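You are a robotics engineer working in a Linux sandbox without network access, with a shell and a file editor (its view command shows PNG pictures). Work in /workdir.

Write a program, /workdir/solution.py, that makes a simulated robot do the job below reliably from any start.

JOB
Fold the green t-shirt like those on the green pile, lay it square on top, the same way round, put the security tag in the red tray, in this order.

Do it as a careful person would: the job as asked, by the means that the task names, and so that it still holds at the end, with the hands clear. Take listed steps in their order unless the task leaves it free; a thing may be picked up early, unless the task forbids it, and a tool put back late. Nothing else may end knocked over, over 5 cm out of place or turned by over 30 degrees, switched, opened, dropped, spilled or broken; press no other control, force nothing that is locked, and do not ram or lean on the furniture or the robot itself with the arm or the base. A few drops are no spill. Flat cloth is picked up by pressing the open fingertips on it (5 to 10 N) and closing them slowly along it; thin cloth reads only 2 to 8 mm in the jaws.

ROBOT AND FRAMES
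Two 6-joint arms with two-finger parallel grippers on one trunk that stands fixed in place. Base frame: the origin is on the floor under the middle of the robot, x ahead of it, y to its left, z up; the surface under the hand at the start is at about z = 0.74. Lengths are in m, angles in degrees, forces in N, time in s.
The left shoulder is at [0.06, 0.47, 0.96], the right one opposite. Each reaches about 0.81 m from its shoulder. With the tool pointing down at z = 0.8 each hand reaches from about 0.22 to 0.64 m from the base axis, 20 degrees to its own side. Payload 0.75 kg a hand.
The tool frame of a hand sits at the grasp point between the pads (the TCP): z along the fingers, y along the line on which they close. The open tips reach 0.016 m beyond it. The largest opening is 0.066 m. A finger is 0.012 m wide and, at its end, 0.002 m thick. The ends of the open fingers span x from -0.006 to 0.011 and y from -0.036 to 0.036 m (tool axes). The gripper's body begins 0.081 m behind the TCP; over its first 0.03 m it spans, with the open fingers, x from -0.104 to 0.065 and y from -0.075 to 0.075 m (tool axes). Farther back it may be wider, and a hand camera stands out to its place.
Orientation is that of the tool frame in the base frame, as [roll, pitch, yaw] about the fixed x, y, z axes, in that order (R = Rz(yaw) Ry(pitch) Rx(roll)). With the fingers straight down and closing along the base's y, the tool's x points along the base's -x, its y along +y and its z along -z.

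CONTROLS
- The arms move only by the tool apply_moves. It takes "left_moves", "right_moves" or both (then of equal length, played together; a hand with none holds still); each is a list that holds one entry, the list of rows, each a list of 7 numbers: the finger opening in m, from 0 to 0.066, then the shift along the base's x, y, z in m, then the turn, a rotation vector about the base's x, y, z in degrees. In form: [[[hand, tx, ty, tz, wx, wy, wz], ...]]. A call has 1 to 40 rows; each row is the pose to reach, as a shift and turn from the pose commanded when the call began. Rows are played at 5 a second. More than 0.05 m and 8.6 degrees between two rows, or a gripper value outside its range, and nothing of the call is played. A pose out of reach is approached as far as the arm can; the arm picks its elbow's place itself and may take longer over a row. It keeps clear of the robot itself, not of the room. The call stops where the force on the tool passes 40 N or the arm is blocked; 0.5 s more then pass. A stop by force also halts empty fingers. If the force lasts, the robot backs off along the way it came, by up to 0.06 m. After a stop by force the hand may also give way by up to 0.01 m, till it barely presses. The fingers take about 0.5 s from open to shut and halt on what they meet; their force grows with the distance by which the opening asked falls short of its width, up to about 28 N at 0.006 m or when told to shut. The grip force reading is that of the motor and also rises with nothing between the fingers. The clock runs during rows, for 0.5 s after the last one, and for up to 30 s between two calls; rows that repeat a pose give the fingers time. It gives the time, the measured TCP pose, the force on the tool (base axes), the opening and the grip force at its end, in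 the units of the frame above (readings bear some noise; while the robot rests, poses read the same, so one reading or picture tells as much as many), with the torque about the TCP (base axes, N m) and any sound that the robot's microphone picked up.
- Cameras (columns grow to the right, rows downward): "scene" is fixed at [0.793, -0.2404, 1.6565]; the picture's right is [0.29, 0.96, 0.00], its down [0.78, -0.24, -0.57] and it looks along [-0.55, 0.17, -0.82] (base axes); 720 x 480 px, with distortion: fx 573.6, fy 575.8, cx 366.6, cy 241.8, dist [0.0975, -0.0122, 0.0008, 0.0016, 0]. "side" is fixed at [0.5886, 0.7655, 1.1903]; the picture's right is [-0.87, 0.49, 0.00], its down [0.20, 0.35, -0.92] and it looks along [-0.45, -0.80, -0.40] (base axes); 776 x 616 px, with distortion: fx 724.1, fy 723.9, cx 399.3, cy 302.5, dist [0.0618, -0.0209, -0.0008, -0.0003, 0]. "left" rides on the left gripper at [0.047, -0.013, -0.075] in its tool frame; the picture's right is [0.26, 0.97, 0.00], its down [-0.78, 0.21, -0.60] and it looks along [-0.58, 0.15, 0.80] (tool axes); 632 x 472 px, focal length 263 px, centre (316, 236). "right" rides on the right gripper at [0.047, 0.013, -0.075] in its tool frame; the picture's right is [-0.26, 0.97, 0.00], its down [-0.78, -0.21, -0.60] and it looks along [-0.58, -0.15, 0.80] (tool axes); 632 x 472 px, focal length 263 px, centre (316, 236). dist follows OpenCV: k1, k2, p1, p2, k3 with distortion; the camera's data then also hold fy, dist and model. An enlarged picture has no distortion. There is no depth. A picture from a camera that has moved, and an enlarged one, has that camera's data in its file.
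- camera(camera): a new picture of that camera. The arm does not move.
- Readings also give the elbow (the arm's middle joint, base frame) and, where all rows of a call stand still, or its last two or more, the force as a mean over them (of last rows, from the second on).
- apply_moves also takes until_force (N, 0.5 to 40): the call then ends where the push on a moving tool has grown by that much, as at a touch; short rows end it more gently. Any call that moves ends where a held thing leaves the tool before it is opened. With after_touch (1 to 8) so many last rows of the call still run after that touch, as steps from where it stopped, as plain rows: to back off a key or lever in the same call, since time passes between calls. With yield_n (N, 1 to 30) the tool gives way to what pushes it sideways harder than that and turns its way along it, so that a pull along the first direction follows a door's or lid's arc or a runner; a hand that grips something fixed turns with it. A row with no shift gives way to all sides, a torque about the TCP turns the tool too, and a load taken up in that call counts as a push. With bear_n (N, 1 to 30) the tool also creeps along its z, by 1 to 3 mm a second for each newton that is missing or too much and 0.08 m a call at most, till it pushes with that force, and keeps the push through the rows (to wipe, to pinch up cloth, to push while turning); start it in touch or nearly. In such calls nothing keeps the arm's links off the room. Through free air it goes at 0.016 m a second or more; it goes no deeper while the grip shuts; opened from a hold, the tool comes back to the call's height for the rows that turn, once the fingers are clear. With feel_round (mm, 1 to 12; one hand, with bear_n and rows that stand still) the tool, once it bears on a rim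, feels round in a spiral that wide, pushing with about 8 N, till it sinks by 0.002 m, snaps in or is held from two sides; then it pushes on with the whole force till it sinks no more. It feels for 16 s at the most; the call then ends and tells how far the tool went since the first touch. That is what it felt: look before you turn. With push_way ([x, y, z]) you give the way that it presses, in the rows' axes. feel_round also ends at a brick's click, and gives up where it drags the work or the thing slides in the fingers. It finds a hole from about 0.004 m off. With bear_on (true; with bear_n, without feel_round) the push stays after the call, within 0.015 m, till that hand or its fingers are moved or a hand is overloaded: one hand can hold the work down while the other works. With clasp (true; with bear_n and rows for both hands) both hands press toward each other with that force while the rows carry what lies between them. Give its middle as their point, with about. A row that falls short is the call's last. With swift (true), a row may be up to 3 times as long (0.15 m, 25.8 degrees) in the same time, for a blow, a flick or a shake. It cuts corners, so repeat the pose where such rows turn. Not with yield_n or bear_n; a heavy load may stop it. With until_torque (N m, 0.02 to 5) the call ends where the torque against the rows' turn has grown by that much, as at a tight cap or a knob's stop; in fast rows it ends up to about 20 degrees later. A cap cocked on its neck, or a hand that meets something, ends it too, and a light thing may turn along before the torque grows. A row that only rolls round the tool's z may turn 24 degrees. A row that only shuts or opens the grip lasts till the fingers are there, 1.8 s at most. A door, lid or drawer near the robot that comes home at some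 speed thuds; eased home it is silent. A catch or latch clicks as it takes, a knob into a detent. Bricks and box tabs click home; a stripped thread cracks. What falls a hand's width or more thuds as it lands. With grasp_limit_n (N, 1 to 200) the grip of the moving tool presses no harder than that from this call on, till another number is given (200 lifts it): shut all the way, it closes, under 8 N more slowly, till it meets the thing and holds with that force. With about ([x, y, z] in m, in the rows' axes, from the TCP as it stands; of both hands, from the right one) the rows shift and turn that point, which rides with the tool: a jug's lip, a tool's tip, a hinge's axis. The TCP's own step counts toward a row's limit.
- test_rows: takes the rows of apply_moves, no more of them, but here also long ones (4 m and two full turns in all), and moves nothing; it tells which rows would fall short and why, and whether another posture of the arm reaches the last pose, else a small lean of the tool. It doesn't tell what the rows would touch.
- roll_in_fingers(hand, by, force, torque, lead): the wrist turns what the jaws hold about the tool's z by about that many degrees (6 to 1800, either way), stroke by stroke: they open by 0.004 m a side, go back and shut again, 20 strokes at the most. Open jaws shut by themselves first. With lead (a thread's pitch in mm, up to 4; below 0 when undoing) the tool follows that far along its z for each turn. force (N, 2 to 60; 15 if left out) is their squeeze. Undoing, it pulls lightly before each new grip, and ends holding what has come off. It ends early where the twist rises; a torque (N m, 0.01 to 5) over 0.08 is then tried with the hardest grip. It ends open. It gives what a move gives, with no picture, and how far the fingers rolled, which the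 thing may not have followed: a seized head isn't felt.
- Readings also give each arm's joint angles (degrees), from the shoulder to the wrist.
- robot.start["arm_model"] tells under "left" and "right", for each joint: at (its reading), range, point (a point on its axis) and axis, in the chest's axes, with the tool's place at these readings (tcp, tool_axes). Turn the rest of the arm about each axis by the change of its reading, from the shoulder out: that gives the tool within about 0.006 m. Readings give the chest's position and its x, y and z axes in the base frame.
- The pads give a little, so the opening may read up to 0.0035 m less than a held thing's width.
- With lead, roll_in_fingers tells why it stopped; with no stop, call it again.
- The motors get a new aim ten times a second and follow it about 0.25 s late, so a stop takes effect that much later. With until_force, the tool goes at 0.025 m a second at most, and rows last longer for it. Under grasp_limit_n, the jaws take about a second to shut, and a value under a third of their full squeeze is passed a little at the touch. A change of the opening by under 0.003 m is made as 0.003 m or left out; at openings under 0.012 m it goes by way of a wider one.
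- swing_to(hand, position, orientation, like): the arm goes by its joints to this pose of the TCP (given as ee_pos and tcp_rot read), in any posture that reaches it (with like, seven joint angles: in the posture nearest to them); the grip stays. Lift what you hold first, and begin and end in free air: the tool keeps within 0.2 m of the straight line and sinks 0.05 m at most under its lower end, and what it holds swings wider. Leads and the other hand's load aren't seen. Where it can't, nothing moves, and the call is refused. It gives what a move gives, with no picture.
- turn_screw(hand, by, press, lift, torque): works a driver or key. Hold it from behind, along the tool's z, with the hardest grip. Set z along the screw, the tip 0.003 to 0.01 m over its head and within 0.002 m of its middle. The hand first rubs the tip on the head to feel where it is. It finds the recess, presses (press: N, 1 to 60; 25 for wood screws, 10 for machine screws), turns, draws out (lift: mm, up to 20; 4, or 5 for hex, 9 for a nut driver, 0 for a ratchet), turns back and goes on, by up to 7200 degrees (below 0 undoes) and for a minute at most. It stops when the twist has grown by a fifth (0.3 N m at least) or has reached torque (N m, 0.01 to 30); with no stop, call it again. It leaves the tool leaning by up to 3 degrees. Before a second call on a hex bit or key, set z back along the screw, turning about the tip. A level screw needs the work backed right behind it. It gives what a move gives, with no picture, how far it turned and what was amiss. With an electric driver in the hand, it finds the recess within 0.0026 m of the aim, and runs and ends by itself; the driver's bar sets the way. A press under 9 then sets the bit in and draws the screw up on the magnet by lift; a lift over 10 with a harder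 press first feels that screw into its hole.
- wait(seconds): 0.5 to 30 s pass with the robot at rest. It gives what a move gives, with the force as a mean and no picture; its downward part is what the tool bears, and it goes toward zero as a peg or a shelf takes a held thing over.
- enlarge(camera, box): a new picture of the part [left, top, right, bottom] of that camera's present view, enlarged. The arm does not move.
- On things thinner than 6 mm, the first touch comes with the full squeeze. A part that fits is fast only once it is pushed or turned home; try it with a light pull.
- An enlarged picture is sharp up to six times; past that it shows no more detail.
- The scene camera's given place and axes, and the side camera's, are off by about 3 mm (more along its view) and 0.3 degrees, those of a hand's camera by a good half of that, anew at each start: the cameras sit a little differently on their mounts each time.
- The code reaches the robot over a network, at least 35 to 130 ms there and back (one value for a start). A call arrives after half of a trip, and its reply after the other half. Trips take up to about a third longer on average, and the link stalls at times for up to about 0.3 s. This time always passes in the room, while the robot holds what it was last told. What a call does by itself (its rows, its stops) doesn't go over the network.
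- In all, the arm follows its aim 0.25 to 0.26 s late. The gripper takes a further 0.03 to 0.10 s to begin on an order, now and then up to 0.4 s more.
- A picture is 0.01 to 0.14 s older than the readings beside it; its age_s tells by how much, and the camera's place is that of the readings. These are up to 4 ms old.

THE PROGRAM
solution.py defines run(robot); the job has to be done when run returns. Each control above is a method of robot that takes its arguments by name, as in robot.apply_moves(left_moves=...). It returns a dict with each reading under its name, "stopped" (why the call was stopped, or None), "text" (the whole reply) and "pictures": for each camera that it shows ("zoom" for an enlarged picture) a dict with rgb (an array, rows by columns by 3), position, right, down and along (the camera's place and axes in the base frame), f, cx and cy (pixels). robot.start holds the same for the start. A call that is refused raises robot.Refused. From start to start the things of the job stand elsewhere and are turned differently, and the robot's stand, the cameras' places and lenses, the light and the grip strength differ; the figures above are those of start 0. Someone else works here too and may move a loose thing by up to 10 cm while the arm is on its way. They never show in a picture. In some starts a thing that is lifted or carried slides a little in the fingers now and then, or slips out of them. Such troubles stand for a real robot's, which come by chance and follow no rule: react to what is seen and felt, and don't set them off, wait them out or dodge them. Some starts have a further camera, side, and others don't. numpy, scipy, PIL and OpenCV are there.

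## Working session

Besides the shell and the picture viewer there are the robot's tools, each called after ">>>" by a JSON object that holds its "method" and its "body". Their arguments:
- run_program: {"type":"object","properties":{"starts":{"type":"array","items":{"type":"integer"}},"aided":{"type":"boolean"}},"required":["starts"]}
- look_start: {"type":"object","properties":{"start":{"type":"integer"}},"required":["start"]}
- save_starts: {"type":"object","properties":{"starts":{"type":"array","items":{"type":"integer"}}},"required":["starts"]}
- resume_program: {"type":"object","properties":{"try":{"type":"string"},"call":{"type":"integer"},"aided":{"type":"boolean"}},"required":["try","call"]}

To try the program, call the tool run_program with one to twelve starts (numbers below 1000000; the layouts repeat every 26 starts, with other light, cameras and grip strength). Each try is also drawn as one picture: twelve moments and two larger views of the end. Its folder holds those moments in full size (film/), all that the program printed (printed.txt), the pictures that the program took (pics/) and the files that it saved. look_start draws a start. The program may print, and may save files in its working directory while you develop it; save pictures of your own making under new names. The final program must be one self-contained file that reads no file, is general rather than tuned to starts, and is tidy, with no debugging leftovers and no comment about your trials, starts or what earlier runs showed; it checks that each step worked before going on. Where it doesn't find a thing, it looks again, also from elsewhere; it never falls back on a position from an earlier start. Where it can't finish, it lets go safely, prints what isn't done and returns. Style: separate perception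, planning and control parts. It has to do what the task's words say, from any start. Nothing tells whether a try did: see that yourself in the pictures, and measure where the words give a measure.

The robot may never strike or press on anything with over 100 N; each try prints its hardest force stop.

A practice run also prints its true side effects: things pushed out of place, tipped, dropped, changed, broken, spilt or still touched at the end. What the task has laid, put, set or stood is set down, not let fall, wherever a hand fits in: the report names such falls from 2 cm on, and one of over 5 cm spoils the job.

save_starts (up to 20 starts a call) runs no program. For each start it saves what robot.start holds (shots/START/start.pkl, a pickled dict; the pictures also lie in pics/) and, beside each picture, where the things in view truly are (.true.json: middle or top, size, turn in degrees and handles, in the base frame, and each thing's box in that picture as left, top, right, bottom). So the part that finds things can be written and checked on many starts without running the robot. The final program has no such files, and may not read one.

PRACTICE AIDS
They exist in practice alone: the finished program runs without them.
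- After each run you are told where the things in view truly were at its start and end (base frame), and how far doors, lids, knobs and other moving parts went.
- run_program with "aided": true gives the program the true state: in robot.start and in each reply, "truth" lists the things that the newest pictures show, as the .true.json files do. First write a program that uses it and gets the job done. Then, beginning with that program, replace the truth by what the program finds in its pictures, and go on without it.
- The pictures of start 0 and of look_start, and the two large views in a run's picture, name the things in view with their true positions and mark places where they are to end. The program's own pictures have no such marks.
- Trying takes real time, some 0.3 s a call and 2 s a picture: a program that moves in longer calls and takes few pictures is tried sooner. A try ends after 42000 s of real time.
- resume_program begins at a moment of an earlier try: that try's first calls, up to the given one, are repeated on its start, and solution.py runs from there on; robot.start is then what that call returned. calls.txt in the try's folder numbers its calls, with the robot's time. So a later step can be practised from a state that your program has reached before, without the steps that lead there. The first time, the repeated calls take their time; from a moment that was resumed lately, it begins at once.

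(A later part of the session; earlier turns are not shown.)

View /workdir/view/a.png

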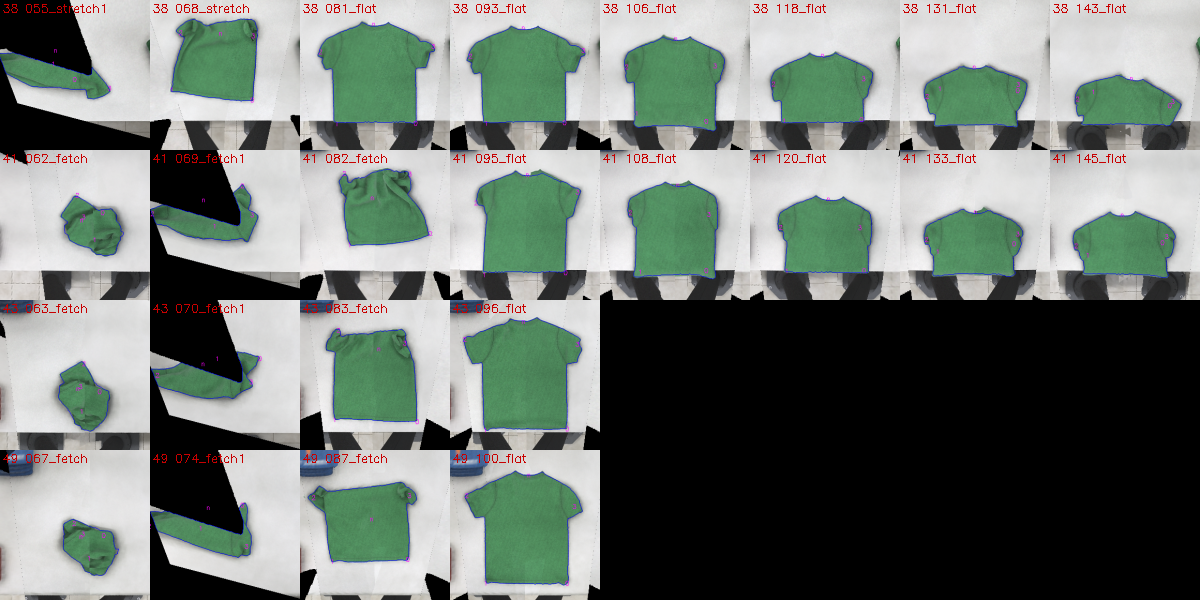

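```bash
cd /workdir && wc -l src/*.py dev/*.py && cat src/a_geometry.py && cat src/c_plan.py
```

```text
   159 src/a_geometry.py
   539 src/b_vision.py
   358 src/c_plan.py
   260 src/d_control.py
   375 src/e_job.py
    93 dev/base0.py
    48 dev/dbg.py
    80 dev/e6.py
     4 dev/e7.py
    11 dev/e8.py
    64 dev/hooks.py
    21 dev/resume.py
     2 dev/state.py
    18 dev/t1.py
    13 dev/top.py
    21 dev/x1.py
  2066 total
"""Fold the green t-shirt, lay it on the green pile, put the security tag in the red tray."""
from collections import namedtuple

import cv2
import numpy as np
from scipy import ndimage
from scipy.optimize import least_squares, minimize
from scipy.spatial.transform import Rotation

# ======================================================================
# Geometry and kinematics
# ======================================================================

HANDS = ("left", "right")
SIDE = {"left": 1.0, "right": -1.0}
OTHER = {"left": "right", "right": "left"}
SHOULDER = {hand: np.array([0.06, 0.47 * SIDE[hand], 0.96]) for hand in HANDS}
UPPER_ARM, FOREARM, WRIST = 0.30594, 0.3, 0.2
UPPER_ARM_BEND = 11.31
JOINT_LOW = np.array([-170.0, -100.0, 14.0, -170.0, -100.0, -170.0])
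JOINT_HIGH = np.array([170.0, 68.0, 170.0, 170.0, 122.0, 170.0])
FINGERS_DOWN = np.diag([-1.0, 1.0, -1.0])
TIP = 0.016                 # the fingertips reach this far beyond the TCP
OPEN = 0.066
TABLE_Z = 0.74
UP = np.array([0.0, 0.0, 1.0])

Pose = namedtuple("Pose", "p R")


class Trouble(Exception):
    """A step did not work."""


def rot_z(degrees):
    c, s = np.cos(np.radians(degrees)), np.sin(np.radians(degrees))
    return np.array([[c, -s, 0.0], [s, c, 0.0], [0.0, 0.0, 1.0]])


def rot_y(degrees):
    c, s = np.cos(np.radians(degrees)), np.sin(np.radians(degrees))
    return np.array([[c, 0.0, s], [0.0, 1.0, 0.0], [-s, 0.0, c]])


def turn_matrix(vector):
    """The rotation of a rotation vector in degrees."""
    return cv2.Rodrigues(np.radians(np.asarray(vector, float)))[0]


def turn_vector(matrix):
    return Rotation.from_matrix(matrix).as_rotvec(degrees=True)


def wrap(degrees):
    return (degrees + 180.0) % 360.0 - 180.0


def bearing(vector):
    return np.degrees(np.arctan2(vector[1], vector[0]))


def direction(degrees):
    return np.array([np.cos(np.radians(degrees)), np.sin(np.radians(degrees))])


def unit(vector):
    return vector / (np.linalg.norm(vector) + 1e-12)


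def across(vector):
    """The plane vector a quarter turn to the left."""
    return np.array([-vector[1], vector[0]])


def distance(a, b):
    return float(np.linalg.norm(np.asarray(a) - np.asarray(b)))


def at(xy, z):
    return np.array([xy[0], xy[1], z], float)


def placed(points, frame):
    """Plane points given in a frame (x, y, yaw), in the base frame."""
    return np.asarray(points, float) @ rot_z(frame[2])[:2, :2].T + np.asarray(frame[:2])


def seen_from(points, frame):
    """Plane points given in the base frame, in a frame (x, y, yaw)."""
    return (np.asarray(points, float) - np.asarray(frame[:2])) @ rot_z(frame[2])[:2, :2]


def tool(yaw, lean=0.0, lean_to=None):
    """Fingers down, closing across the heading yaw, then leaning to point toward lean_to."""
    axis = at(-across(direction(yaw if lean_to is None else lean_to)), 0.0)
    return turn_matrix(axis * lean) @ rot_z(yaw) @ FINGERS_DOWN


def heading(hand, point):
    return bearing(np.asarray(point)[:2] - SHOULDER[hand][:2])


def arm_points(hand, q):
    """Elbow and wrist centre at the joint angles q."""
    waist = rot_z(q[0])
    elbow = SHOULDER[hand] + UPPER_ARM * waist @ rot_y(q[1] + UPPER_ARM_BEND)[:, 2]
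    return elbow, elbow + FOREARM * waist @ rot_y(q[1] + q[2])[:, 2]


def forward(hand, q):
    R = rot_z(q[0]) @ rot_y(q[1] + q[2]) @ rot_z(q[3]) @ rot_y(q[4]) @ rot_z(q[5])
    return Pose(arm_points(hand, q)[1] + WRIST * R[:, 2], R)


def inverse(hand, pose):
    """Joint angles with the elbow up and the forearm unflipped; too far a pose stretches the arm."""
    v = pose.p - WRIST * pose.R[:, 2] - SHOULDER[hand]
    out, span = np.hypot(v[0], v[1]), np.linalg.norm(v)
    cosine = (UPPER_ARM ** 2 + span ** 2 - FOREARM ** 2) / (2 * UPPER_ARM * span)
    upper = np.arctan2(out, v[2]) - np.arccos(np.clip(cosine, -1.0, 1.0))
    fore = np.degrees(np.arctan2(out - UPPER_ARM * np.sin(upper), v[2] - UPPER_ARM * np.cos(upper)))
    shoulder = np.degrees(upper) - UPPER_ARM_BEND
    W = (rot_z(bearing(v)) @ rot_y(fore)).T @ pose.R
    roll, spin = bearing(W[:2, 2]), bearing((-W[2, 0], W[2, 1]))
    pitch = np.degrees(np.arccos(np.clip(W[2, 2], -1.0, 1.0)))
    if abs(roll) > 110.0:
        roll, pitch, spin = wrap(roll + 180.0), -pitch, wrap(spin + 180.0)
    return np.array([bearing(v), shoulder, fore - shoulder, roll, pitch, spin])


def leeway(hand, pose):
    """Degrees by which the arm stays inside its limits and off its stretched postures."""
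    q = inverse(hand, pose)
    return min((q - JOINT_LOW).min(), (JOINT_HIGH - q).min(), q[4] - 8.0, 80.0 - abs(q[3]))


class ArmErrors:
    """The offsets between an arm's read and true joint angles, and of its camera on its mount."""

    def __init__(self, hand, values=None):
        self.hand = hand
        self.values = np.zeros(12) if values is None else np.asarray(values, float)

    def shifted(self, pose, sign, q=None):
        q = inverse(self.hand, pose) if q is None else q
        before, after = forward(self.hand, q), forward(self.hand, q + sign * self.values[:6])
        return Pose(pose.p + after.p - before.p, after.R @ before.R.T @ pose.R)

    def true(self, read, q=None):
        return self.shifted(read, 1.0, q)

    def read(self, true):
        return self.shifted(true, -1.0)

    def camera(self, read, camera, q=None):
        """The true pose of the camera whose pose was given beside the tool pose read."""
        true = self.true(read, q)
        offset = read.R.T @ (camera.p - read.p) + self.values[9:]
        return Pose(true.p + true.R @ offset, true.R @ turn_matrix(self.values[6:9]) @ read.R.T @ camera.R)


# ======================================================================
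# Planning: postures
# ======================================================================

Pinch = namedtuple("Pinch", "hand spot yaw lean cost")
Hold = namedtuple("Hold", "tip yaw lean lean_to", defaults=(None, 0.0, None))
Box = namedtuple("Box", "frame size top")
GRIPPER_BODY = np.array([at(point, z) for z, corners in
                         ((-0.081, [(-0.104, -0.075), (-0.104, 0.075), (0.065, 0.075), (0.065, -0.075), (-0.104, -0.075)]),
                          (-0.06, [(0.07, -0.035), (0.07, 0.035)])) for point in along_path(corners, 0.03)])
OPEN_FINGERS = np.array([(0.0, side * y, z) for side in (1, -1) for y, z in ((0.036, TIP), (0.05, -0.02))])
STAND_X = 0.195             # the gripper's body has to stay ahead of the robot's stand
NEAREST_X = 0.27            # and so do fingertips that are low and close along x


def looking(hand, position, target, yaw):
    """The tool pose at a position that has a target in the clear part of its camera's picture."""
    sight = np.asarray(target) - position
    lean = np.degrees(np.arctan2(np.hypot(sight[0], sight[1]), -sight[2]))
    return Pose(np.asarray(position, float), tool(yaw, lean, bearing(sight)) @ rot_y(3.0))


def survey_poses(hand):
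    """Varied postures from which a hand's camera sees the table."""
    side = SIDE[hand]
    places = (((0.34, 0.16, 1.17), (0.42, 0.05), 0), ((0.30, 0.34, 1.12), (0.48, 0.15), -35),
              ((0.34, 0.52, 1.15), (0.38, 0.35), 10), ((0.52, 0.46, 1.12), (0.60, 0.42), 0),
              ((0.50, 0.26, 1.06), (0.47, 0.28), -45), ((0.40, 0.30, 1.05), (0.38, 0.12), 25),
              ((0.45, 0.17, 1.15), (0.62, 0.08), 0))
    poses = [looking(hand, np.array([p[0], side * p[1], p[2]]), at((t[0], side * t[1]), TABLE_Z), side * yaw)
             for p, t, yaw in places]
    return poses + [carrying(hand, np.array([0.46, side * y, 1.09]), -98.0 * side, lean) for y, lean in ((0.21, 0.0), (0.36, 20.0))]


def tip_pose(tip, R):
    return Pose(np.asarray(tip, float) - TIP * R[:, 2], R)


def pinch_at(hand, spot, yaws=None, slack=90.0, z=TABLE_Z, best_lean=5.0):
    """The Pinch with both fingertips on a spot that is turned within slack of one of some yaws; None if out of reach."""
    outward = heading(hand, spot)
    if distance(spot, SHOULDER[hand][:2]) > 0.76:
        return None
    options = []
    for wish in (outward, outward + 180.0) if yaws is None else yaws:
        for off in np.arange(-slack, slack + 0.1, 10.0):
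            turn = wrap(wish + off - outward)
            if abs(turn) < 125.0:
                options += [(abs(lean - best_lean) / 30.0 + abs(off) / slack + abs(turn) / 300.0, outward + turn, lean)
                            for lean in np.arange(-30.0, 45.1, 5.0)]
    for cost, yaw, lean in sorted(options):
        if min(leeway(hand, tip_pose(at(spot, height), tool(yaw, lean))) for height in (z - 0.003, z + 0.04)) > 1.0:
            return Pinch(hand, at(spot, z), yaw, lean, cost)
    return None


def pinch_pair(spots, closing, z=TABLE_Z):
    """Pinches of both hands that close along a heading and lean apart as far as the grippers need; or None."""
    needed = (0.225 - distance(*spots.values())) / 0.0022
    for best_lean in np.arange(5.0, 40.1, 5.0):
        pinches = [pinch_at(hand, spots[hand], [closing - 90.0 * SIDE[hand]], 30.0, z, best_lean) for hand in HANDS]
        if None not in pinches and sum(pinch.lean for pinch in pinches) >= needed:
            return pinches
    return None


def leaning_apart(hand, tip, axis, ahead=0.0):
    """The Hold at a point that closes along an axis, its fingers pointing toward the other hand and ahead."""
    for inward in (30.0, 25.0, 20.0, 15.0):
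        lean = np.array([ahead, -SIDE[hand] * inward])
        hold = Hold(tip, axis - 90.0 * SIDE[hand], float(np.linalg.norm(lean)), axis + bearing(lean))
        if leeway(hand, carrying(hand, *hold)) > 1.0:
            break
    return hold


def pressing(start, end, z, turn=0.0):
    """The nearer hand and its poses, fingertips level, that go from one point to another as they turn."""
    _, hand, outward = min(max((distance(point, SHOULDER[hand][:2]), hand, heading(hand, point)) for point in (start, end))
                                for hand in HANDS)
    poses = []
    for part in np.linspace(0.0, 1.0, 5):
        options = [tip_pose(at(start + (end - start) * part, z), tool(outward + (part - 0.5) * turn, lean))
                   for lean in np.arange(0.0, 45.1, 5.0)]
        options = [pose for pose in options if min(leeway(hand, pose), leeway(hand, Pose(pose.p + 0.03 * UP, pose.R))) > 2.0]
        if not options:
            raise Trouble("a thing to be slid is out of reach")
        poses.append(options[0])
    return hand, poses


def reaches(hand, tip):
    return leeway(hand, carrying(hand, tip, heading(hand, tip))) > 1.0


def carrying(hand, tip, yaw, lean=0.0, lean_to=None):
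    return within_reach(hand, tip, tool(yaw, lean, lean_to))


def raised(hand, pose, by, aside=(0.0, 0.0)):
    return within_reach(hand, pose.p + TIP * pose.R[:, 2] + at(aside, by), pose.R)


def within_reach(hand, tip, wish):
    """The pose with the fingertips at a point, leaning outward from the one wished as far as the reach asks."""
    outward = heading(hand, tip)
    best, most = None, -np.inf
    for tilt in sorted(np.arange(-40.0, 111.0, 5.0), key=abs):
        pose = tip_pose(tip, turn_matrix(at(-across(direction(outward)), 0.0) * tilt) @ wish)
        room = min(leeway(hand, pose), 1000.0 * (clearance(pose) - TABLE_Z))
        if room > 3.0:
            return pose
        shortfall = room - 1000.0 * max(0.0, distance(pose.p - WRIST * pose.R[:, 2], SHOULDER[hand]) - 0.6)
        if shortfall > most:
            best, most = pose, shortfall
    return best


def clearance(pose):
    """The height of the lowest point of the gripper's body and camera."""
    return float((GRIPPER_BODY @ pose.R[2]).min() + pose.p[2])


def crowding(pose, box):
    """How far the gripper and its open fingers come into the room around a Box, or into the robot's stand."""
    points = np.vstack([GRIPPER_BODY, OPEN_FINGERS]) @ pose.R.T + pose.p
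    outside = (np.abs(seen_from(points[:, :2], box.frame)) - np.array(box.size[:2]) / 2).max(1)
    return max(np.minimum(0.025 - outside, box.top + 0.008 - points[:, 2]).max(), STAND_X - points[:, 0].min(), 0.0)


def grasp_postures(hand, places):
    """A lean, and a yaw for each place, in which a hand fits there.

    A place is a spot on the table, the Boxes around it and the heading along which to close, or None."""
    def cost(spot, boxes, closing, yaw, lean):
        pose = tip_pose(at(spot, TABLE_Z), tool(yaw, lean))
        off = 0.0 if closing is None else abs((yaw - closing) % 180.0 - 90.0)
        return (200.0 * sum(crowding(pose, box) for box in boxes) + max(0.0, 3.0 - leeway(hand, pose))
                + abs(lean) / 60.0 + off / 40.0 + abs(yaw - heading(hand, spot)) / 400.0)

    options = []
    for lean in (0.0, 10.0, 20.0, 30.0, -15.0):
        best = [min((cost(*place, yaw, lean), yaw) for yaw in heading(hand, place[0]) + np.arange(-120.0, 121.0, 15.0))
                for place in places]
        options.append((sum(item[0] for item in best), lean, [item[1] for item in best]))
    return min(options)[1:]


def arc(start, end, rise, count=6):
    """Points on a flattened half circle from one point to another."""
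    return [start + (end - start) * (1 - np.cos(angle)) / 2 + UP * rise * np.sin(angle)
            for angle in np.linspace(0.0, np.pi, count + 1)[1:]]


# ======================================================================
# Planning: the use of the table
# ======================================================================

SHIRT_OUTLINE = both_halves(HALF_SHIRT)
BODY_OUTLINE = both_halves(HALF_SHIRT[[0, 1, 2, 3, 4, 7, 8, 9]])
TABLE_LENGTH = 1.29
FOOT = PILE_SIZE[0] / 2 + 0.04      # the hanging package is let down this far ahead of the middle of the pile


def hull(*polygons):
    return cv2.convexHull(np.vstack(polygons).astype(np.float32))[:, 0].astype(float)


def gap(polygon, other):
    """The least distance from a polygon to the outline of another; negative where they overlap."""
    contour = np.asarray(polygon, np.float32) * 1000.0
    return min(-cv2.pointPolygonTest(contour, tuple(1000.0 * point), True)
               for point in along_path(np.vstack([other, other[:1]]))) / 1000.0


class Table:
    """Where the shirt is worked on, and where the other things stand meanwhile."""

    def __init__(self, near_edge, left_edge):
        self.near, self.left, self.right = near_edge, left_edge, left_edge - TABLE_LENGTH
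        self.y = min(max(0.015, self.right + 0.55), left_edge - 0.41)
        hem = max(near_edge + 0.012, NEAREST_X) if near_edge < 0.285 else NEAREST_X
        self.spread = np.array([hem + SHIRT_LENGTH, self.y, 0.0])
        self.turning = np.array([max(0.385, near_edge + 0.145), self.y + 0.13, -38.0])
        self.lifting = np.r_[max(0.385, near_edge + 0.08), self.turning[1:]]
        self.swept = hull(placed(SHIRT_OUTLINE, self.spread), rectangle(0.02, 0.38, (NEAREST_X, self.y, 0.0)))

    def tray_berth(self, tray):
        """Where the tray is out of the shirt's way; None if it is so already."""
        if tray[1] > self.y and gap(hull(self.swept, self.turning[:2] + 0.15 * RIM), rectangle(*TRAY_SIZE[:2], tray)) > 0.04:
            return None
        return np.array([max(self.near + 0.1, 0.33), min(self.left - 0.07, self.y + 0.38), 0.0])

    def pile_berth(self, pile):
        """Where the pile is out of the shirt's way: as near its place as may be."""
        for y in np.arange(pile[1], min(pile[1], self.right + 0.125) - 0.005, -0.01):
            berth = np.array([pile[0], y, pile[2]])
            if gap(self.swept, rectangle(*PILE_SIZE, berth)) > 0.025:
                break
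        return berth

    def pile_dock(self, pile, package=None, pinch=None):
        """The nearest place for the pile at which both hands can lay the folded shirt on it.

        It leaves room for the package, a polygon, and for the right hand's Pinch on it."""
        package = rectangle(*PILE_SIZE, self.lifting) if package is None else package
        nearest = max(self.near + 0.105, 0.375)
        places = [np.array([x, y, yaw]) for x in nearest + np.arange(0.0, 0.1, 0.02) for y in np.arange(-0.24, -0.1, 0.01)
                  for yaw in {max(pile[2], least) for least in (-10.0, 0.0, 10.0)}]

        def shortfall(place):
            reach = distance(placed([FOOT, 0.07], place), SHOULDER["left"][:2])
            crowded = crowding(tip_pose(pinch.spot, tool(pinch.yaw, pinch.lean)), Box(place, PILE_SIZE, PILE_TOP)) if pinch else 0.0
            return max(reach - 0.735, 0.0) + crowded + max(0.03 - gap(package, rectangle(*PILE_SIZE, place)), 0.0)

        return min(places, key=lambda place: 20.0 * shortfall(place) + distance(place[:2], pile[:2])
                   + abs(place[2] - pile[2]) / 150.0)

    def tag_berth(self, tag, piles):
        """The nearest spot where the tag is clear of the shirt and of the pile's way; None if it is so already."""
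        taken = (self.swept, hull(*[rectangle(*PILE_SIZE, pile) for pile in piles]))

        def room(spot):
            return min(gap(polygon, spot + TAG_RADIUS * RIM) for polygon in taken)

        if room(tag[:2]) > 0.025:
            return None
        spots = [np.array([x, y]) for x in np.arange(max(self.near + 0.04, 0.29), 0.6, 0.02)
                 for y in np.arange(max(self.right + 0.05, -0.75), -0.25, 0.02)]
        return min(spots, key=lambda spot: 20.0 * max(0.045 - room(spot), 0.0) + distance(spot, tag[:2]))

    def tag_leg(self, tag, tray, pile):
        """The hand that moves the tag next, and whereto: the tray, or a spot where the other hand takes over."""
        def reach(hand, spot):
            return distance(spot[:2], SHOULDER[hand][:2])

        both = {hand: max(reach(hand, tag), reach(hand, tray)) for hand in HANDS}
        if min(both.values()) < 0.655:
            return min(both, key=both.get), tray
        taken = (rectangle(*PILE_SIZE, pile), rectangle(*TRAY_SIZE[:2], tray))
        spots = [np.array([x, y]) for x in np.arange(max(self.near + 0.06, 0.31), 0.5, 0.02) for y in np.arange(-0.14, 0.15, 0.02)]
        return min(HANDS, key=lambda hand: reach(hand, tag)), min(spots, key=lambda spot: (
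            max(max(reach(hand, spot) for hand in HANDS), 0.56)
            + sum(3.0 * max(wish - gap(polygon, spot + TAG_RADIUS * RIM), 0.0) for polygon, wish in zip(taken, (0.1, 0.04)))))

    def tag_way(self, hand, start, goal, pile, tray):
        """Points low over the table that lead round the pile if there is room, and else over it; both are Boxes."""
        outline, corners = rectangle(*PILE_SIZE, pile.frame), rectangle(PILE_SIZE[0] + 0.13, PILE_SIZE[1] + 0.13, pile.frame)
        usable = [corner for corner in corners
                  if corner[0] > max(self.near + 0.02, NEAREST_X + 0.01) and distance(corner, SHOULDER[hand][:2]) < 0.69]
        ways = [np.array([start[:2], *via, goal[:2]])
                for via in [[]] + [[a] for a in usable] + [[a, b] for a in usable for b in usable if a is not b]]
        least = min(0.05, gap(outline, ways[0][:1]) - 0.002)
        way = min((way for way in ways if gap(outline, np.vstack([way, way[::-1]])) > least),
                  key=lambda way: np.linalg.norm(np.diff(way, axis=0), axis=1).sum(), default=None)
        if way is None:
            return [at(point, pile.top + 0.02) for point in ways[0]]
        rim = rectangle(*TRAY_SIZE[:2], tray.frame)
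        return [at(point, tray.top + 0.022 if gap(rim, point[None]) < 0.1 else TABLE_Z + 0.028) for point in along_path(way, 0.04)]


# ======================================================================
# Planning: how the shirt is folded
# ======================================================================

SLEEVE, HEM, ANYWHERE = (-0.22, 0.0, -0.12, 0.35), (-0.6, -0.3, -0.39, 0.8), (-0.6, 0.0, -0.2, 0.0)


def farthest_for_both(y, span, z):
    """The largest x at which both hands reach their ends of a span."""
    return next((x for x in np.arange(0.74, 0.4, -0.01)
                 if all(reaches(hand, np.array([x, y + SIDE[hand] * span / 2, z])) for hand in HANDS)), 0.4)


def hem_pinches(cloth, hem):
    """Pinches at both corners of the spread shirt's hem."""
    corners = {hand: cloth.corner(np.r_[placed([0.0, SIDE[hand] * HEM_WIDTH / 2], hem), hem[2]],
                                  np.array([-1.0, SIDE[hand]])) for hand in HANDS}
    return pinch_pair({hand: placed([0.01, -0.02 * SIDE[hand]], (*corners[hand], hem[2])) for hand in HANDS}, hem[2])


def end_spots(cloth, frame, u, way, inset):
    """Spots in a frame, just inside both corners of the end of a strip that lies one way from u."""
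    spots = {}
    for hand in HANDS:
        v = cloth.edge(frame, (u, 0.0), (0.0, SIDE[hand]))[1] - 0.022 * SIDE[hand]
        spots[hand] = cloth.edge(frame, (u - 0.04 * way, v), (way, 0.0)) - [inset * way, 0.0]
    return spots


def side_fold(cloth, frame, side, part, near_edge):
    """(Pinch, goal) that folds in what stands out on a part of one side of the strip; None if nothing does."""
    low, high, best, weight = part
    local = seen_from(cloth.outline, frame)
    out = np.where((low < local[:, 0]) & (local[:, 0] < high) & (cloth.outline[:, 0] > near_edge + 0.018),
                   side * local[:, 1] - FOLD, -1.0)
    if out.max() < 0.014:
        return None
    merit = out - weight * np.abs(local[:, 0] - best)
    options = []
    for index in [i for i in np.argsort(-merit) if out[i] > 0.4 * out.max()][:240:4]:
        spot = cloth.outline[index] + 0.011 * cloth.inward(cloth.outline[index])
        u, v = seen_from(spot, frame)
        depth = 2 * FOLD + 0.005 - side * v
        if u < -0.25:
            u, depth = max(u - 0.02 * (part is HEM), 0.012 - SHIRT_LENGTH), min(depth, 0.038)
        for back in (0.0, 0.015, 0.03):
            goal = placed([u - back, side * depth], frame)
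            goal[0] = max(goal[0], NEAREST_X)
            for hand in HANDS:
                pinch = reaches(hand, at(goal, TABLE_Z + 0.03)) and pinch_at(hand, spot, (frame[2], frame[2] + 180.0), 60.0)
                if pinch:
                    strain = max(0.0, distance(goal, SHOULDER[hand][:2]) - 0.62)
                    options.append((0.008 * pinch.cost + 0.15 * strain + 0.4 * back - merit[index], pinch, goal))
        if len(options) > 12:
            break
    if not options:
        raise Trouble("a side of the shirt is out of reach")
    return min(options, key=lambda option: option[0])[1:]


def end_pinches(cloth, frame, u, way, inset, nearest=NEAREST_X):
    """Pinches of both hands at the corners of the end of a strip; None if there are none."""
    spots = {hand: placed(spot, frame) for hand, spot in end_spots(cloth, frame, u, way, inset).items()}
    return pinch_pair({hand: np.maximum(spot, [nearest, -1.0]) for hand, spot in spots.items()}, frame[2])


def half_fold(cloth, frame, pinches):
    """The Holds by which both hands take the hem that they pinch over to the shoulders."""
    hems, shoulders = end_spots(cloth, frame, -0.38, -1, 0.01), end_spots(cloth, frame, -0.07, 1, 0.024)
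    held = {pinch.hand: seen_from(pinch.spot[:2], frame) for pinch in pinches}
    overhang = np.mean([held[hand][0] - hems[hand][0] for hand in HANDS])
    middle, half = (shoulders["left"] + shoulders["right"]) / 2 - [overhang, 0.0], (held["left"][1] - held["right"][1]) / 2
    back = np.clip(placed(middle, frame)[0] - 0.645, 0.0, 0.1)
    paths = {}
    for hand in HANDS:
        start = at(np.maximum(placed(held[hand] - [back, 0.0], frame), [NEAREST_X + 0.004, -1.0]), TABLE_Z + 0.015)
        goal = at(placed(middle + [-back, SIDE[hand] * half], frame), TABLE_Z + 0.025)
        paths[hand] = [leaning_apart(hand, point, frame[2]) for point in [start] + arc(start, goal, 0.15, 8)]
    return paths


def onto_pile(package, size, pinches, pile):
    """The Holds by which both hands lift a package by its crease, let it down beyond the pile and draw it onto that."""
    left, right = (seen_from(pinch.spot[:2], package) for pinch in pinches)
    (u, v), half = (left + right) / 2, (left[1] - right[1]) / 2
    length = size[0] / 2 + u
    high, low = PILE_TOP + length + 0.02, TABLE_Z + length + 0.005
    end = PILE_SIZE[0] / 2 - length - 0.003
    between = np.r_[(placed([u - 0.3 * length, v], package) + placed([FOOT, 0.0], pile)) / 2, (package[2] + pile[2]) / 2]
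    path = ([(package, u - back * length, v, TABLE_Z + rise * length) for back, rise in ((0.02, 0.2), (0.15, 0.65), (0.4, 1.0))]
            + [(package, u - 0.3 * length, v, high), (between, 0.0, 0.0, high)]
            + [(pile, along, v, z) for along, z in ((FOOT, high), (FOOT, low), (0.05, low - 0.005), (-0.03, PILE_TOP + 0.1),
                                                   (end + 0.012, PILE_TOP + 0.04), (end, PILE_TOP + 0.012))])
    return {hand: [leaning_apart(hand, at(placed([u, v + SIDE[hand] * half], frame), z), frame[2]) for frame, u, v, z in path]
            for hand in HANDS}
```

```bash
cd /workdir && cat src/d_control.py
```

```text
# ======================================================================
# Control: the arms and the cameras
# ======================================================================

Step = namedtuple("Step", "p R grip speed", defaults=(None, None, None, 0.24))
ROW_TIME = 0.2


class Arms:
    """Moves the hands to true poses and keeps track of what they were last told."""

    def __init__(self, robot, calibration):
        self.robot, self.calibration = robot, calibration
        self.state = robot.start
        self.aim = {hand: self.read(hand) for hand in HANDS}
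        self.grip = {hand: OPEN for hand in HANDS}

    def read(self, hand):
        turn = Rotation.from_euler("xyz", self.state[hand + "_tcp_rot"], degrees=True)
        return Pose(np.array(self.state[hand + "_ee_pos"]), turn.as_matrix())

    def pose(self, hand):
        return self.calibration.arms[hand].true(self.read(hand))

    def goal(self, hand):
        return self.calibration.arms[hand].true(self.aim[hand])

    def tip(self, hand):
        pose = self.pose(hand)
        return pose.p + TIP * pose.R[:, 2]

    def width(self, hand):
        return self.state[hand + "_width"]

    def rows(self, steps):
        """Read-frame poses and openings, row by row, for lists of steps that the hands take together."""
        poses = {hand: self.goal(hand) for hand in steps}
        rows = {hand: [] for hand in steps}
        for together in zip(*steps.values()):
            count, legs = 1, {}
            for hand, step in zip(steps, together):
                start = poses[hand]
                end = Pose(start.p if step.p is None else np.asarray(step.p, float),
                           start.R if step.R is None else step.R)
                turn = turn_vector(end.R @ start.R.T)
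                count = max(count, distance(end.p, start.p) / (step.speed * ROW_TIME), np.linalg.norm(turn) / 7.8)
                legs[hand], poses[hand] = (start, end.p - start.p, turn), end
                if step.grip is not None:
                    self.grip[hand] = step.grip
            count = int(np.ceil(count - 1e-6))
            for hand, (start, shift, turn) in legs.items():
                for part in np.arange(1, count + 1) / count:
                    pose = Pose(start.p + shift * part, turn_matrix(turn * part) @ start.R)
                    rows[hand].append((self.calibration.arms[hand].read(pose), self.grip[hand]))
        return self.spaced(rows)

    def spaced(self, rows):
        """The same rows, with more between those that lie too far apart."""
        result = {hand: [] for hand in rows}
        last = {hand: self.aim[hand] for hand in rows}
        for together in zip(*rows.values()):
            legs = {hand: (pose.p - last[hand].p, turn_vector(pose.R @ last[hand].R.T), grip)
                    for hand, (pose, grip) in zip(rows, together)}
            count = max(int(max(np.linalg.norm(shift) / 0.0498, np.linalg.norm(turn) / 8.5)) + 1
                        for shift, turn, _ in legs.values())
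            for hand, (shift, turn, grip) in legs.items():
                result[hand] += [(Pose(last[hand].p + shift * part, turn_matrix(turn * part) @ last[hand].R), grip)
                                 for part in np.arange(1, count + 1) / count]
                last[hand] = result[hand][-1][0]
        return result

    def move(self, steps, **options):
        """Plays {hand: [Step, ...]}; returns why it stopped, or None."""
        rows = self.rows(steps)
        for first in range(0, len(next(iter(rows.values()))), 40):
            moves = {hand + "_moves": [[[float(grip), *map(float, pose.p - self.aim[hand].p),
                                         *map(float, turn_vector(pose.R @ self.aim[hand].R.T))]
                                        for pose, grip in rows[hand][first:first + 40]]] for hand in rows}
            self.state = self.robot.apply_moves(**moves, **options)
            self.aim.update({hand: rows[hand][first:first + 40][-1][0] for hand in rows})
            stopped = self.state["stopped"]
            if not stopped and "bear_n" not in options and any(distance(self.aim[hand].p, self.read(hand).p) > 0.06 for hand in rows):
                stopped = "a hand fell short of its pose"
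            for hand in rows:
                self.take_up(hand, 1.0 if stopped or "bear_n" in options else 0.4)
            if stopped:
                return stopped
        return None

    def take_up(self, hand, share):
        """Moves the pose that a hand is believed to be told toward the one that it reads."""
        aim, read = self.aim[hand], self.read(hand)
        self.aim[hand] = Pose(aim.p + share * (read.p - aim.p),
                              turn_matrix(share * turn_vector(read.R @ aim.R.T)) @ aim.R)

    def go(self, hand, *steps, **options):
        return self.move({hand: list(steps)}, **options)


class Eyes:
    """Takes pictures and gives them their true camera poses."""

    def __init__(self, robot, arms, calibration):
        self.robot, self.arms, self.calibration = robot, arms, calibration
        self.fixed = [name for name in ("scene", "side") if name in robot.start["pictures"]]
        self.fingers = {}

    def view(self, name):
        picture = self.robot.camera(camera=name)["pictures"][name]
        view = View(name, picture, self.arms.read(name) if name in HANDS else None)
        view.pose = self.calibration.camera(view)
        if name in self.fingers:
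            view.hide(self.fingers[name])
        return view

    def learn_fingers(self, views):
        """The open fingers are what stays dark in all pictures of a hand's camera."""
        for hand in HANDS:
            own = [view for view in views if view.name == hand]
            dark = np.max([view.image.max(2) for view in own], axis=0) < 0.45
            self.fingers[hand] = grown(opened(dark, 2), 4)
            for view in own:
                view.hide(self.fingers[hand])


def to(pose, grip=None, speed=0.24):
    return Step(pose.p, pose.R, grip, speed)


class Hands:
    """What the hands do with things: look at them, pinch, carry and let go."""

    SAFE_Z = TABLE_Z + 0.14

    def __init__(self, arms, eyes):
        self.arms, self.eyes = arms, eyes
        self.yaw = {hand: 0.0 for hand in HANDS}
        self.holding = set()

    def must(self, steps, **options):
        stopped = self.arms.move(steps, **options)
        if stopped:
            raise Trouble(stopped)

    def travel(self, poses, grip=OPEN):
        """Takes empty hands to poses, rising clear of the table's things first."""
        steps = {}
        for hand, pose in poses.items():
            now = self.arms.goal(hand)
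            tip = now.p + TIP * now.R[:, 2]
            low = tip[2] < self.SAFE_Z - 0.01
            steps[hand] = [to(raised(hand, now, self.SAFE_Z - tip[2]) if low else now),
                           to(pose, grip[hand] if isinstance(grip, dict) else grip)]
        self.must(steps)

    def resting(self, hand):
        return carrying(hand, np.array([0.33, 0.4 * SIDE[hand], 1.06]), 0.0)

    def views(self, holds):
        """Pictures from hands that stand as some Holds say."""
        self.travel({hand: carrying(hand, np.asarray(hold.tip, float), *hold[1:]) for hand, hold in holds.items()})
        return [self.eyes.view(hand) for hand in holds]

    def hover(self, pinches, opening):
        """Brings hands over their spots while an idle hand gets out of the way; returns what they see."""
        poses = {hand: self.resting(hand) for hand in HANDS if hand not in self.holding}
        for pinch in pinches:
            poses[pinch.hand] = carrying(pinch.hand, pinch.spot + 0.1 * UP, pinch.yaw, pinch.lean)
            self.yaw[pinch.hand] = pinch.yaw
        self.travel(poses, {hand: opening if hand in [p.hand for p in pinches] else OPEN for hand in poses})
        return [self.eyes.view(pinch.hand) for pinch in pinches]

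    def pinch(self, pinches, opening):
        """Presses the open fingertips on cloth and closes them slowly along it; lets go again unless all hold."""
        self.must({p.hand: [to(tip_pose(p.spot + height * UP, tool(p.yaw, p.lean)), None, speed)
                            for height, speed in ((0.035, 0.2), (0.003, 0.1))] for p in pinches})
        stopped = self.arms.move({p.hand: [Step(grip=part * opening) for part in (1, 1, 0.75, 0.5, 0.25, 0, 0)] for p in pinches},
                                 bear_n=6, push_way=[0, 0, -1])
        hands = {p.hand for p in pinches}
        self.holding |= hands
        if not stopped and min(self.arms.width(hand) for hand in hands) > 0.001:
            return True
        self.release(opening=opening, hands=hands)
        return False

    def check_hold(self):
        for hand in self.holding:
            if self.arms.width(hand) < 0.001:
                raise Trouble(f"the {hand} hand holds no cloth")

    def carry(self, paths, speed=0.24, **options):
        """Moves holding hands through lists of Holds, or of points for their fingertips."""
        steps = {hand: [] for hand in paths}
        for hand, path in paths.items():
            for hold in path:
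                hold = hold if isinstance(hold, Hold) else Hold(hold)
                self.yaw[hand] = self.yaw[hand] if hold.yaw is None else hold.yaw
                steps[hand].append(to(carrying(hand, np.asarray(hold.tip, float), self.yaw[hand], *hold[2:]), None, speed))
        self.must(steps, **options)
        self.check_hold()

    def release(self, away=(0.0, 0.0), opening=0.026, hands=None):
        """Opens holding hands and draws them off the cloth."""
        hands = hands or self.holding
        self.holding = self.holding - hands
        self.must({hand: [Step(grip=opening), Step(), Step(self.arms.goal(hand).p + at(away, 0.012), speed=0.1),
                          to(raised(hand, self.arms.goal(hand), 0.1, away))] for hand in hands})

    def let_go(self):
        """After trouble: lays down over the table what a hand may still hold, and lifts both hands clear."""
        for hand in [hand for hand in self.holding if self.arms.width(hand) > 0.001]:
            tip = self.arms.tip(hand)
            if tip[2] > TABLE_Z + 0.05:
                spot = np.array([0.45, 0.08 * SIDE[hand]])
                self.arms.go(OTHER[hand], to(self.resting(OTHER[hand])))
                self.arms.go(hand, *[to(carrying(hand, at(spot, z), self.yaw[hand])) for z in (tip[2], TABLE_Z + 0.04)])
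        self.holding = set()
        self.arms.move({hand: [Step(grip=0.056), Step(), to(raised(hand, self.arms.goal(hand), 0.05))] for hand in HANDS},
                       grasp_limit_n=200)

    def slide(self, start, end, z, turn=0.0):
        """Presses the open fingertips on a soft thing of height z and slides and turns it on the table."""
        hand, poses = pressing(np.asarray(start[:2]), np.asarray(end[:2]), z, turn)
        self.travel({hand: raised(hand, poses[0], 0.1), OTHER[hand]: self.resting(OTHER[hand])})
        self.must({hand: [to(raised(hand, poses[0], 0.03)), to(poses[0], None, 0.08)]})
        self.must({hand: [Step()] * 3 + [to(pose, None, 0.1) for pose in poses[1:]] + [Step()]},
                  bear_n=4, push_way=[0, 0, -1])
        self.must({hand: [to(raised(hand, self.arms.goal(hand), height), None, 0.15) for height in (0.03, 0.1)]})

    def settle(self, hand, pose):
        """Takes a hand to a pose, and then takes out what it comes to rest short of it."""
        self.must({hand: [to(pose, None, 0.12), Step()]})
        for _ in range(2):
            if distance(self.arms.pose(hand).p, pose.p) > 0.002:
                self.arms.take_up(hand, 1.0)
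                self.must({hand: [to(pose), Step()]})

    def grasp(self, hand, hold, least):
        """Lowers the open hand about a rigid thing, closes it gently and checks that it holds it."""
        self.settle(hand, carrying(hand, *hold))
        self.yaw[hand] = hold.yaw
        self.must({hand: [Step(grip=0.0), Step()]}, grasp_limit_n=15)
        if self.arms.width(hand) < least:
            raise Trouble(f"the {hand} hand closed on nothing")

    def bring(self, hand, holds, speed=0.15):
        """Carries a rigid thing through some Holds and checks that it is still held."""
        width = self.arms.width(hand)
        self.must({hand: [to(carrying(hand, *hold), None, speed) for hold in holds]})
        if self.arms.width(hand) < min(0.5 * width, width - 0.001):
            raise Trouble(f"the {hand} hand lost what it held")

    def set_down(self, hand, hold, opening):
        """Lowers a rigid thing until it stands, opens the hand and lifts it off."""
        self.must({hand: [to(carrying(hand, *hold), None, 0.08), Step()]})
        self.must({hand: [Step()] * 3}, bear_n=1, push_way=[0, 0, -1])
        self.must({hand: [Step(grip=opening), Step(), to(raised(hand, self.arms.goal(hand), 0.06), None, 0.15)]},
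                  grasp_limit_n=200)
```

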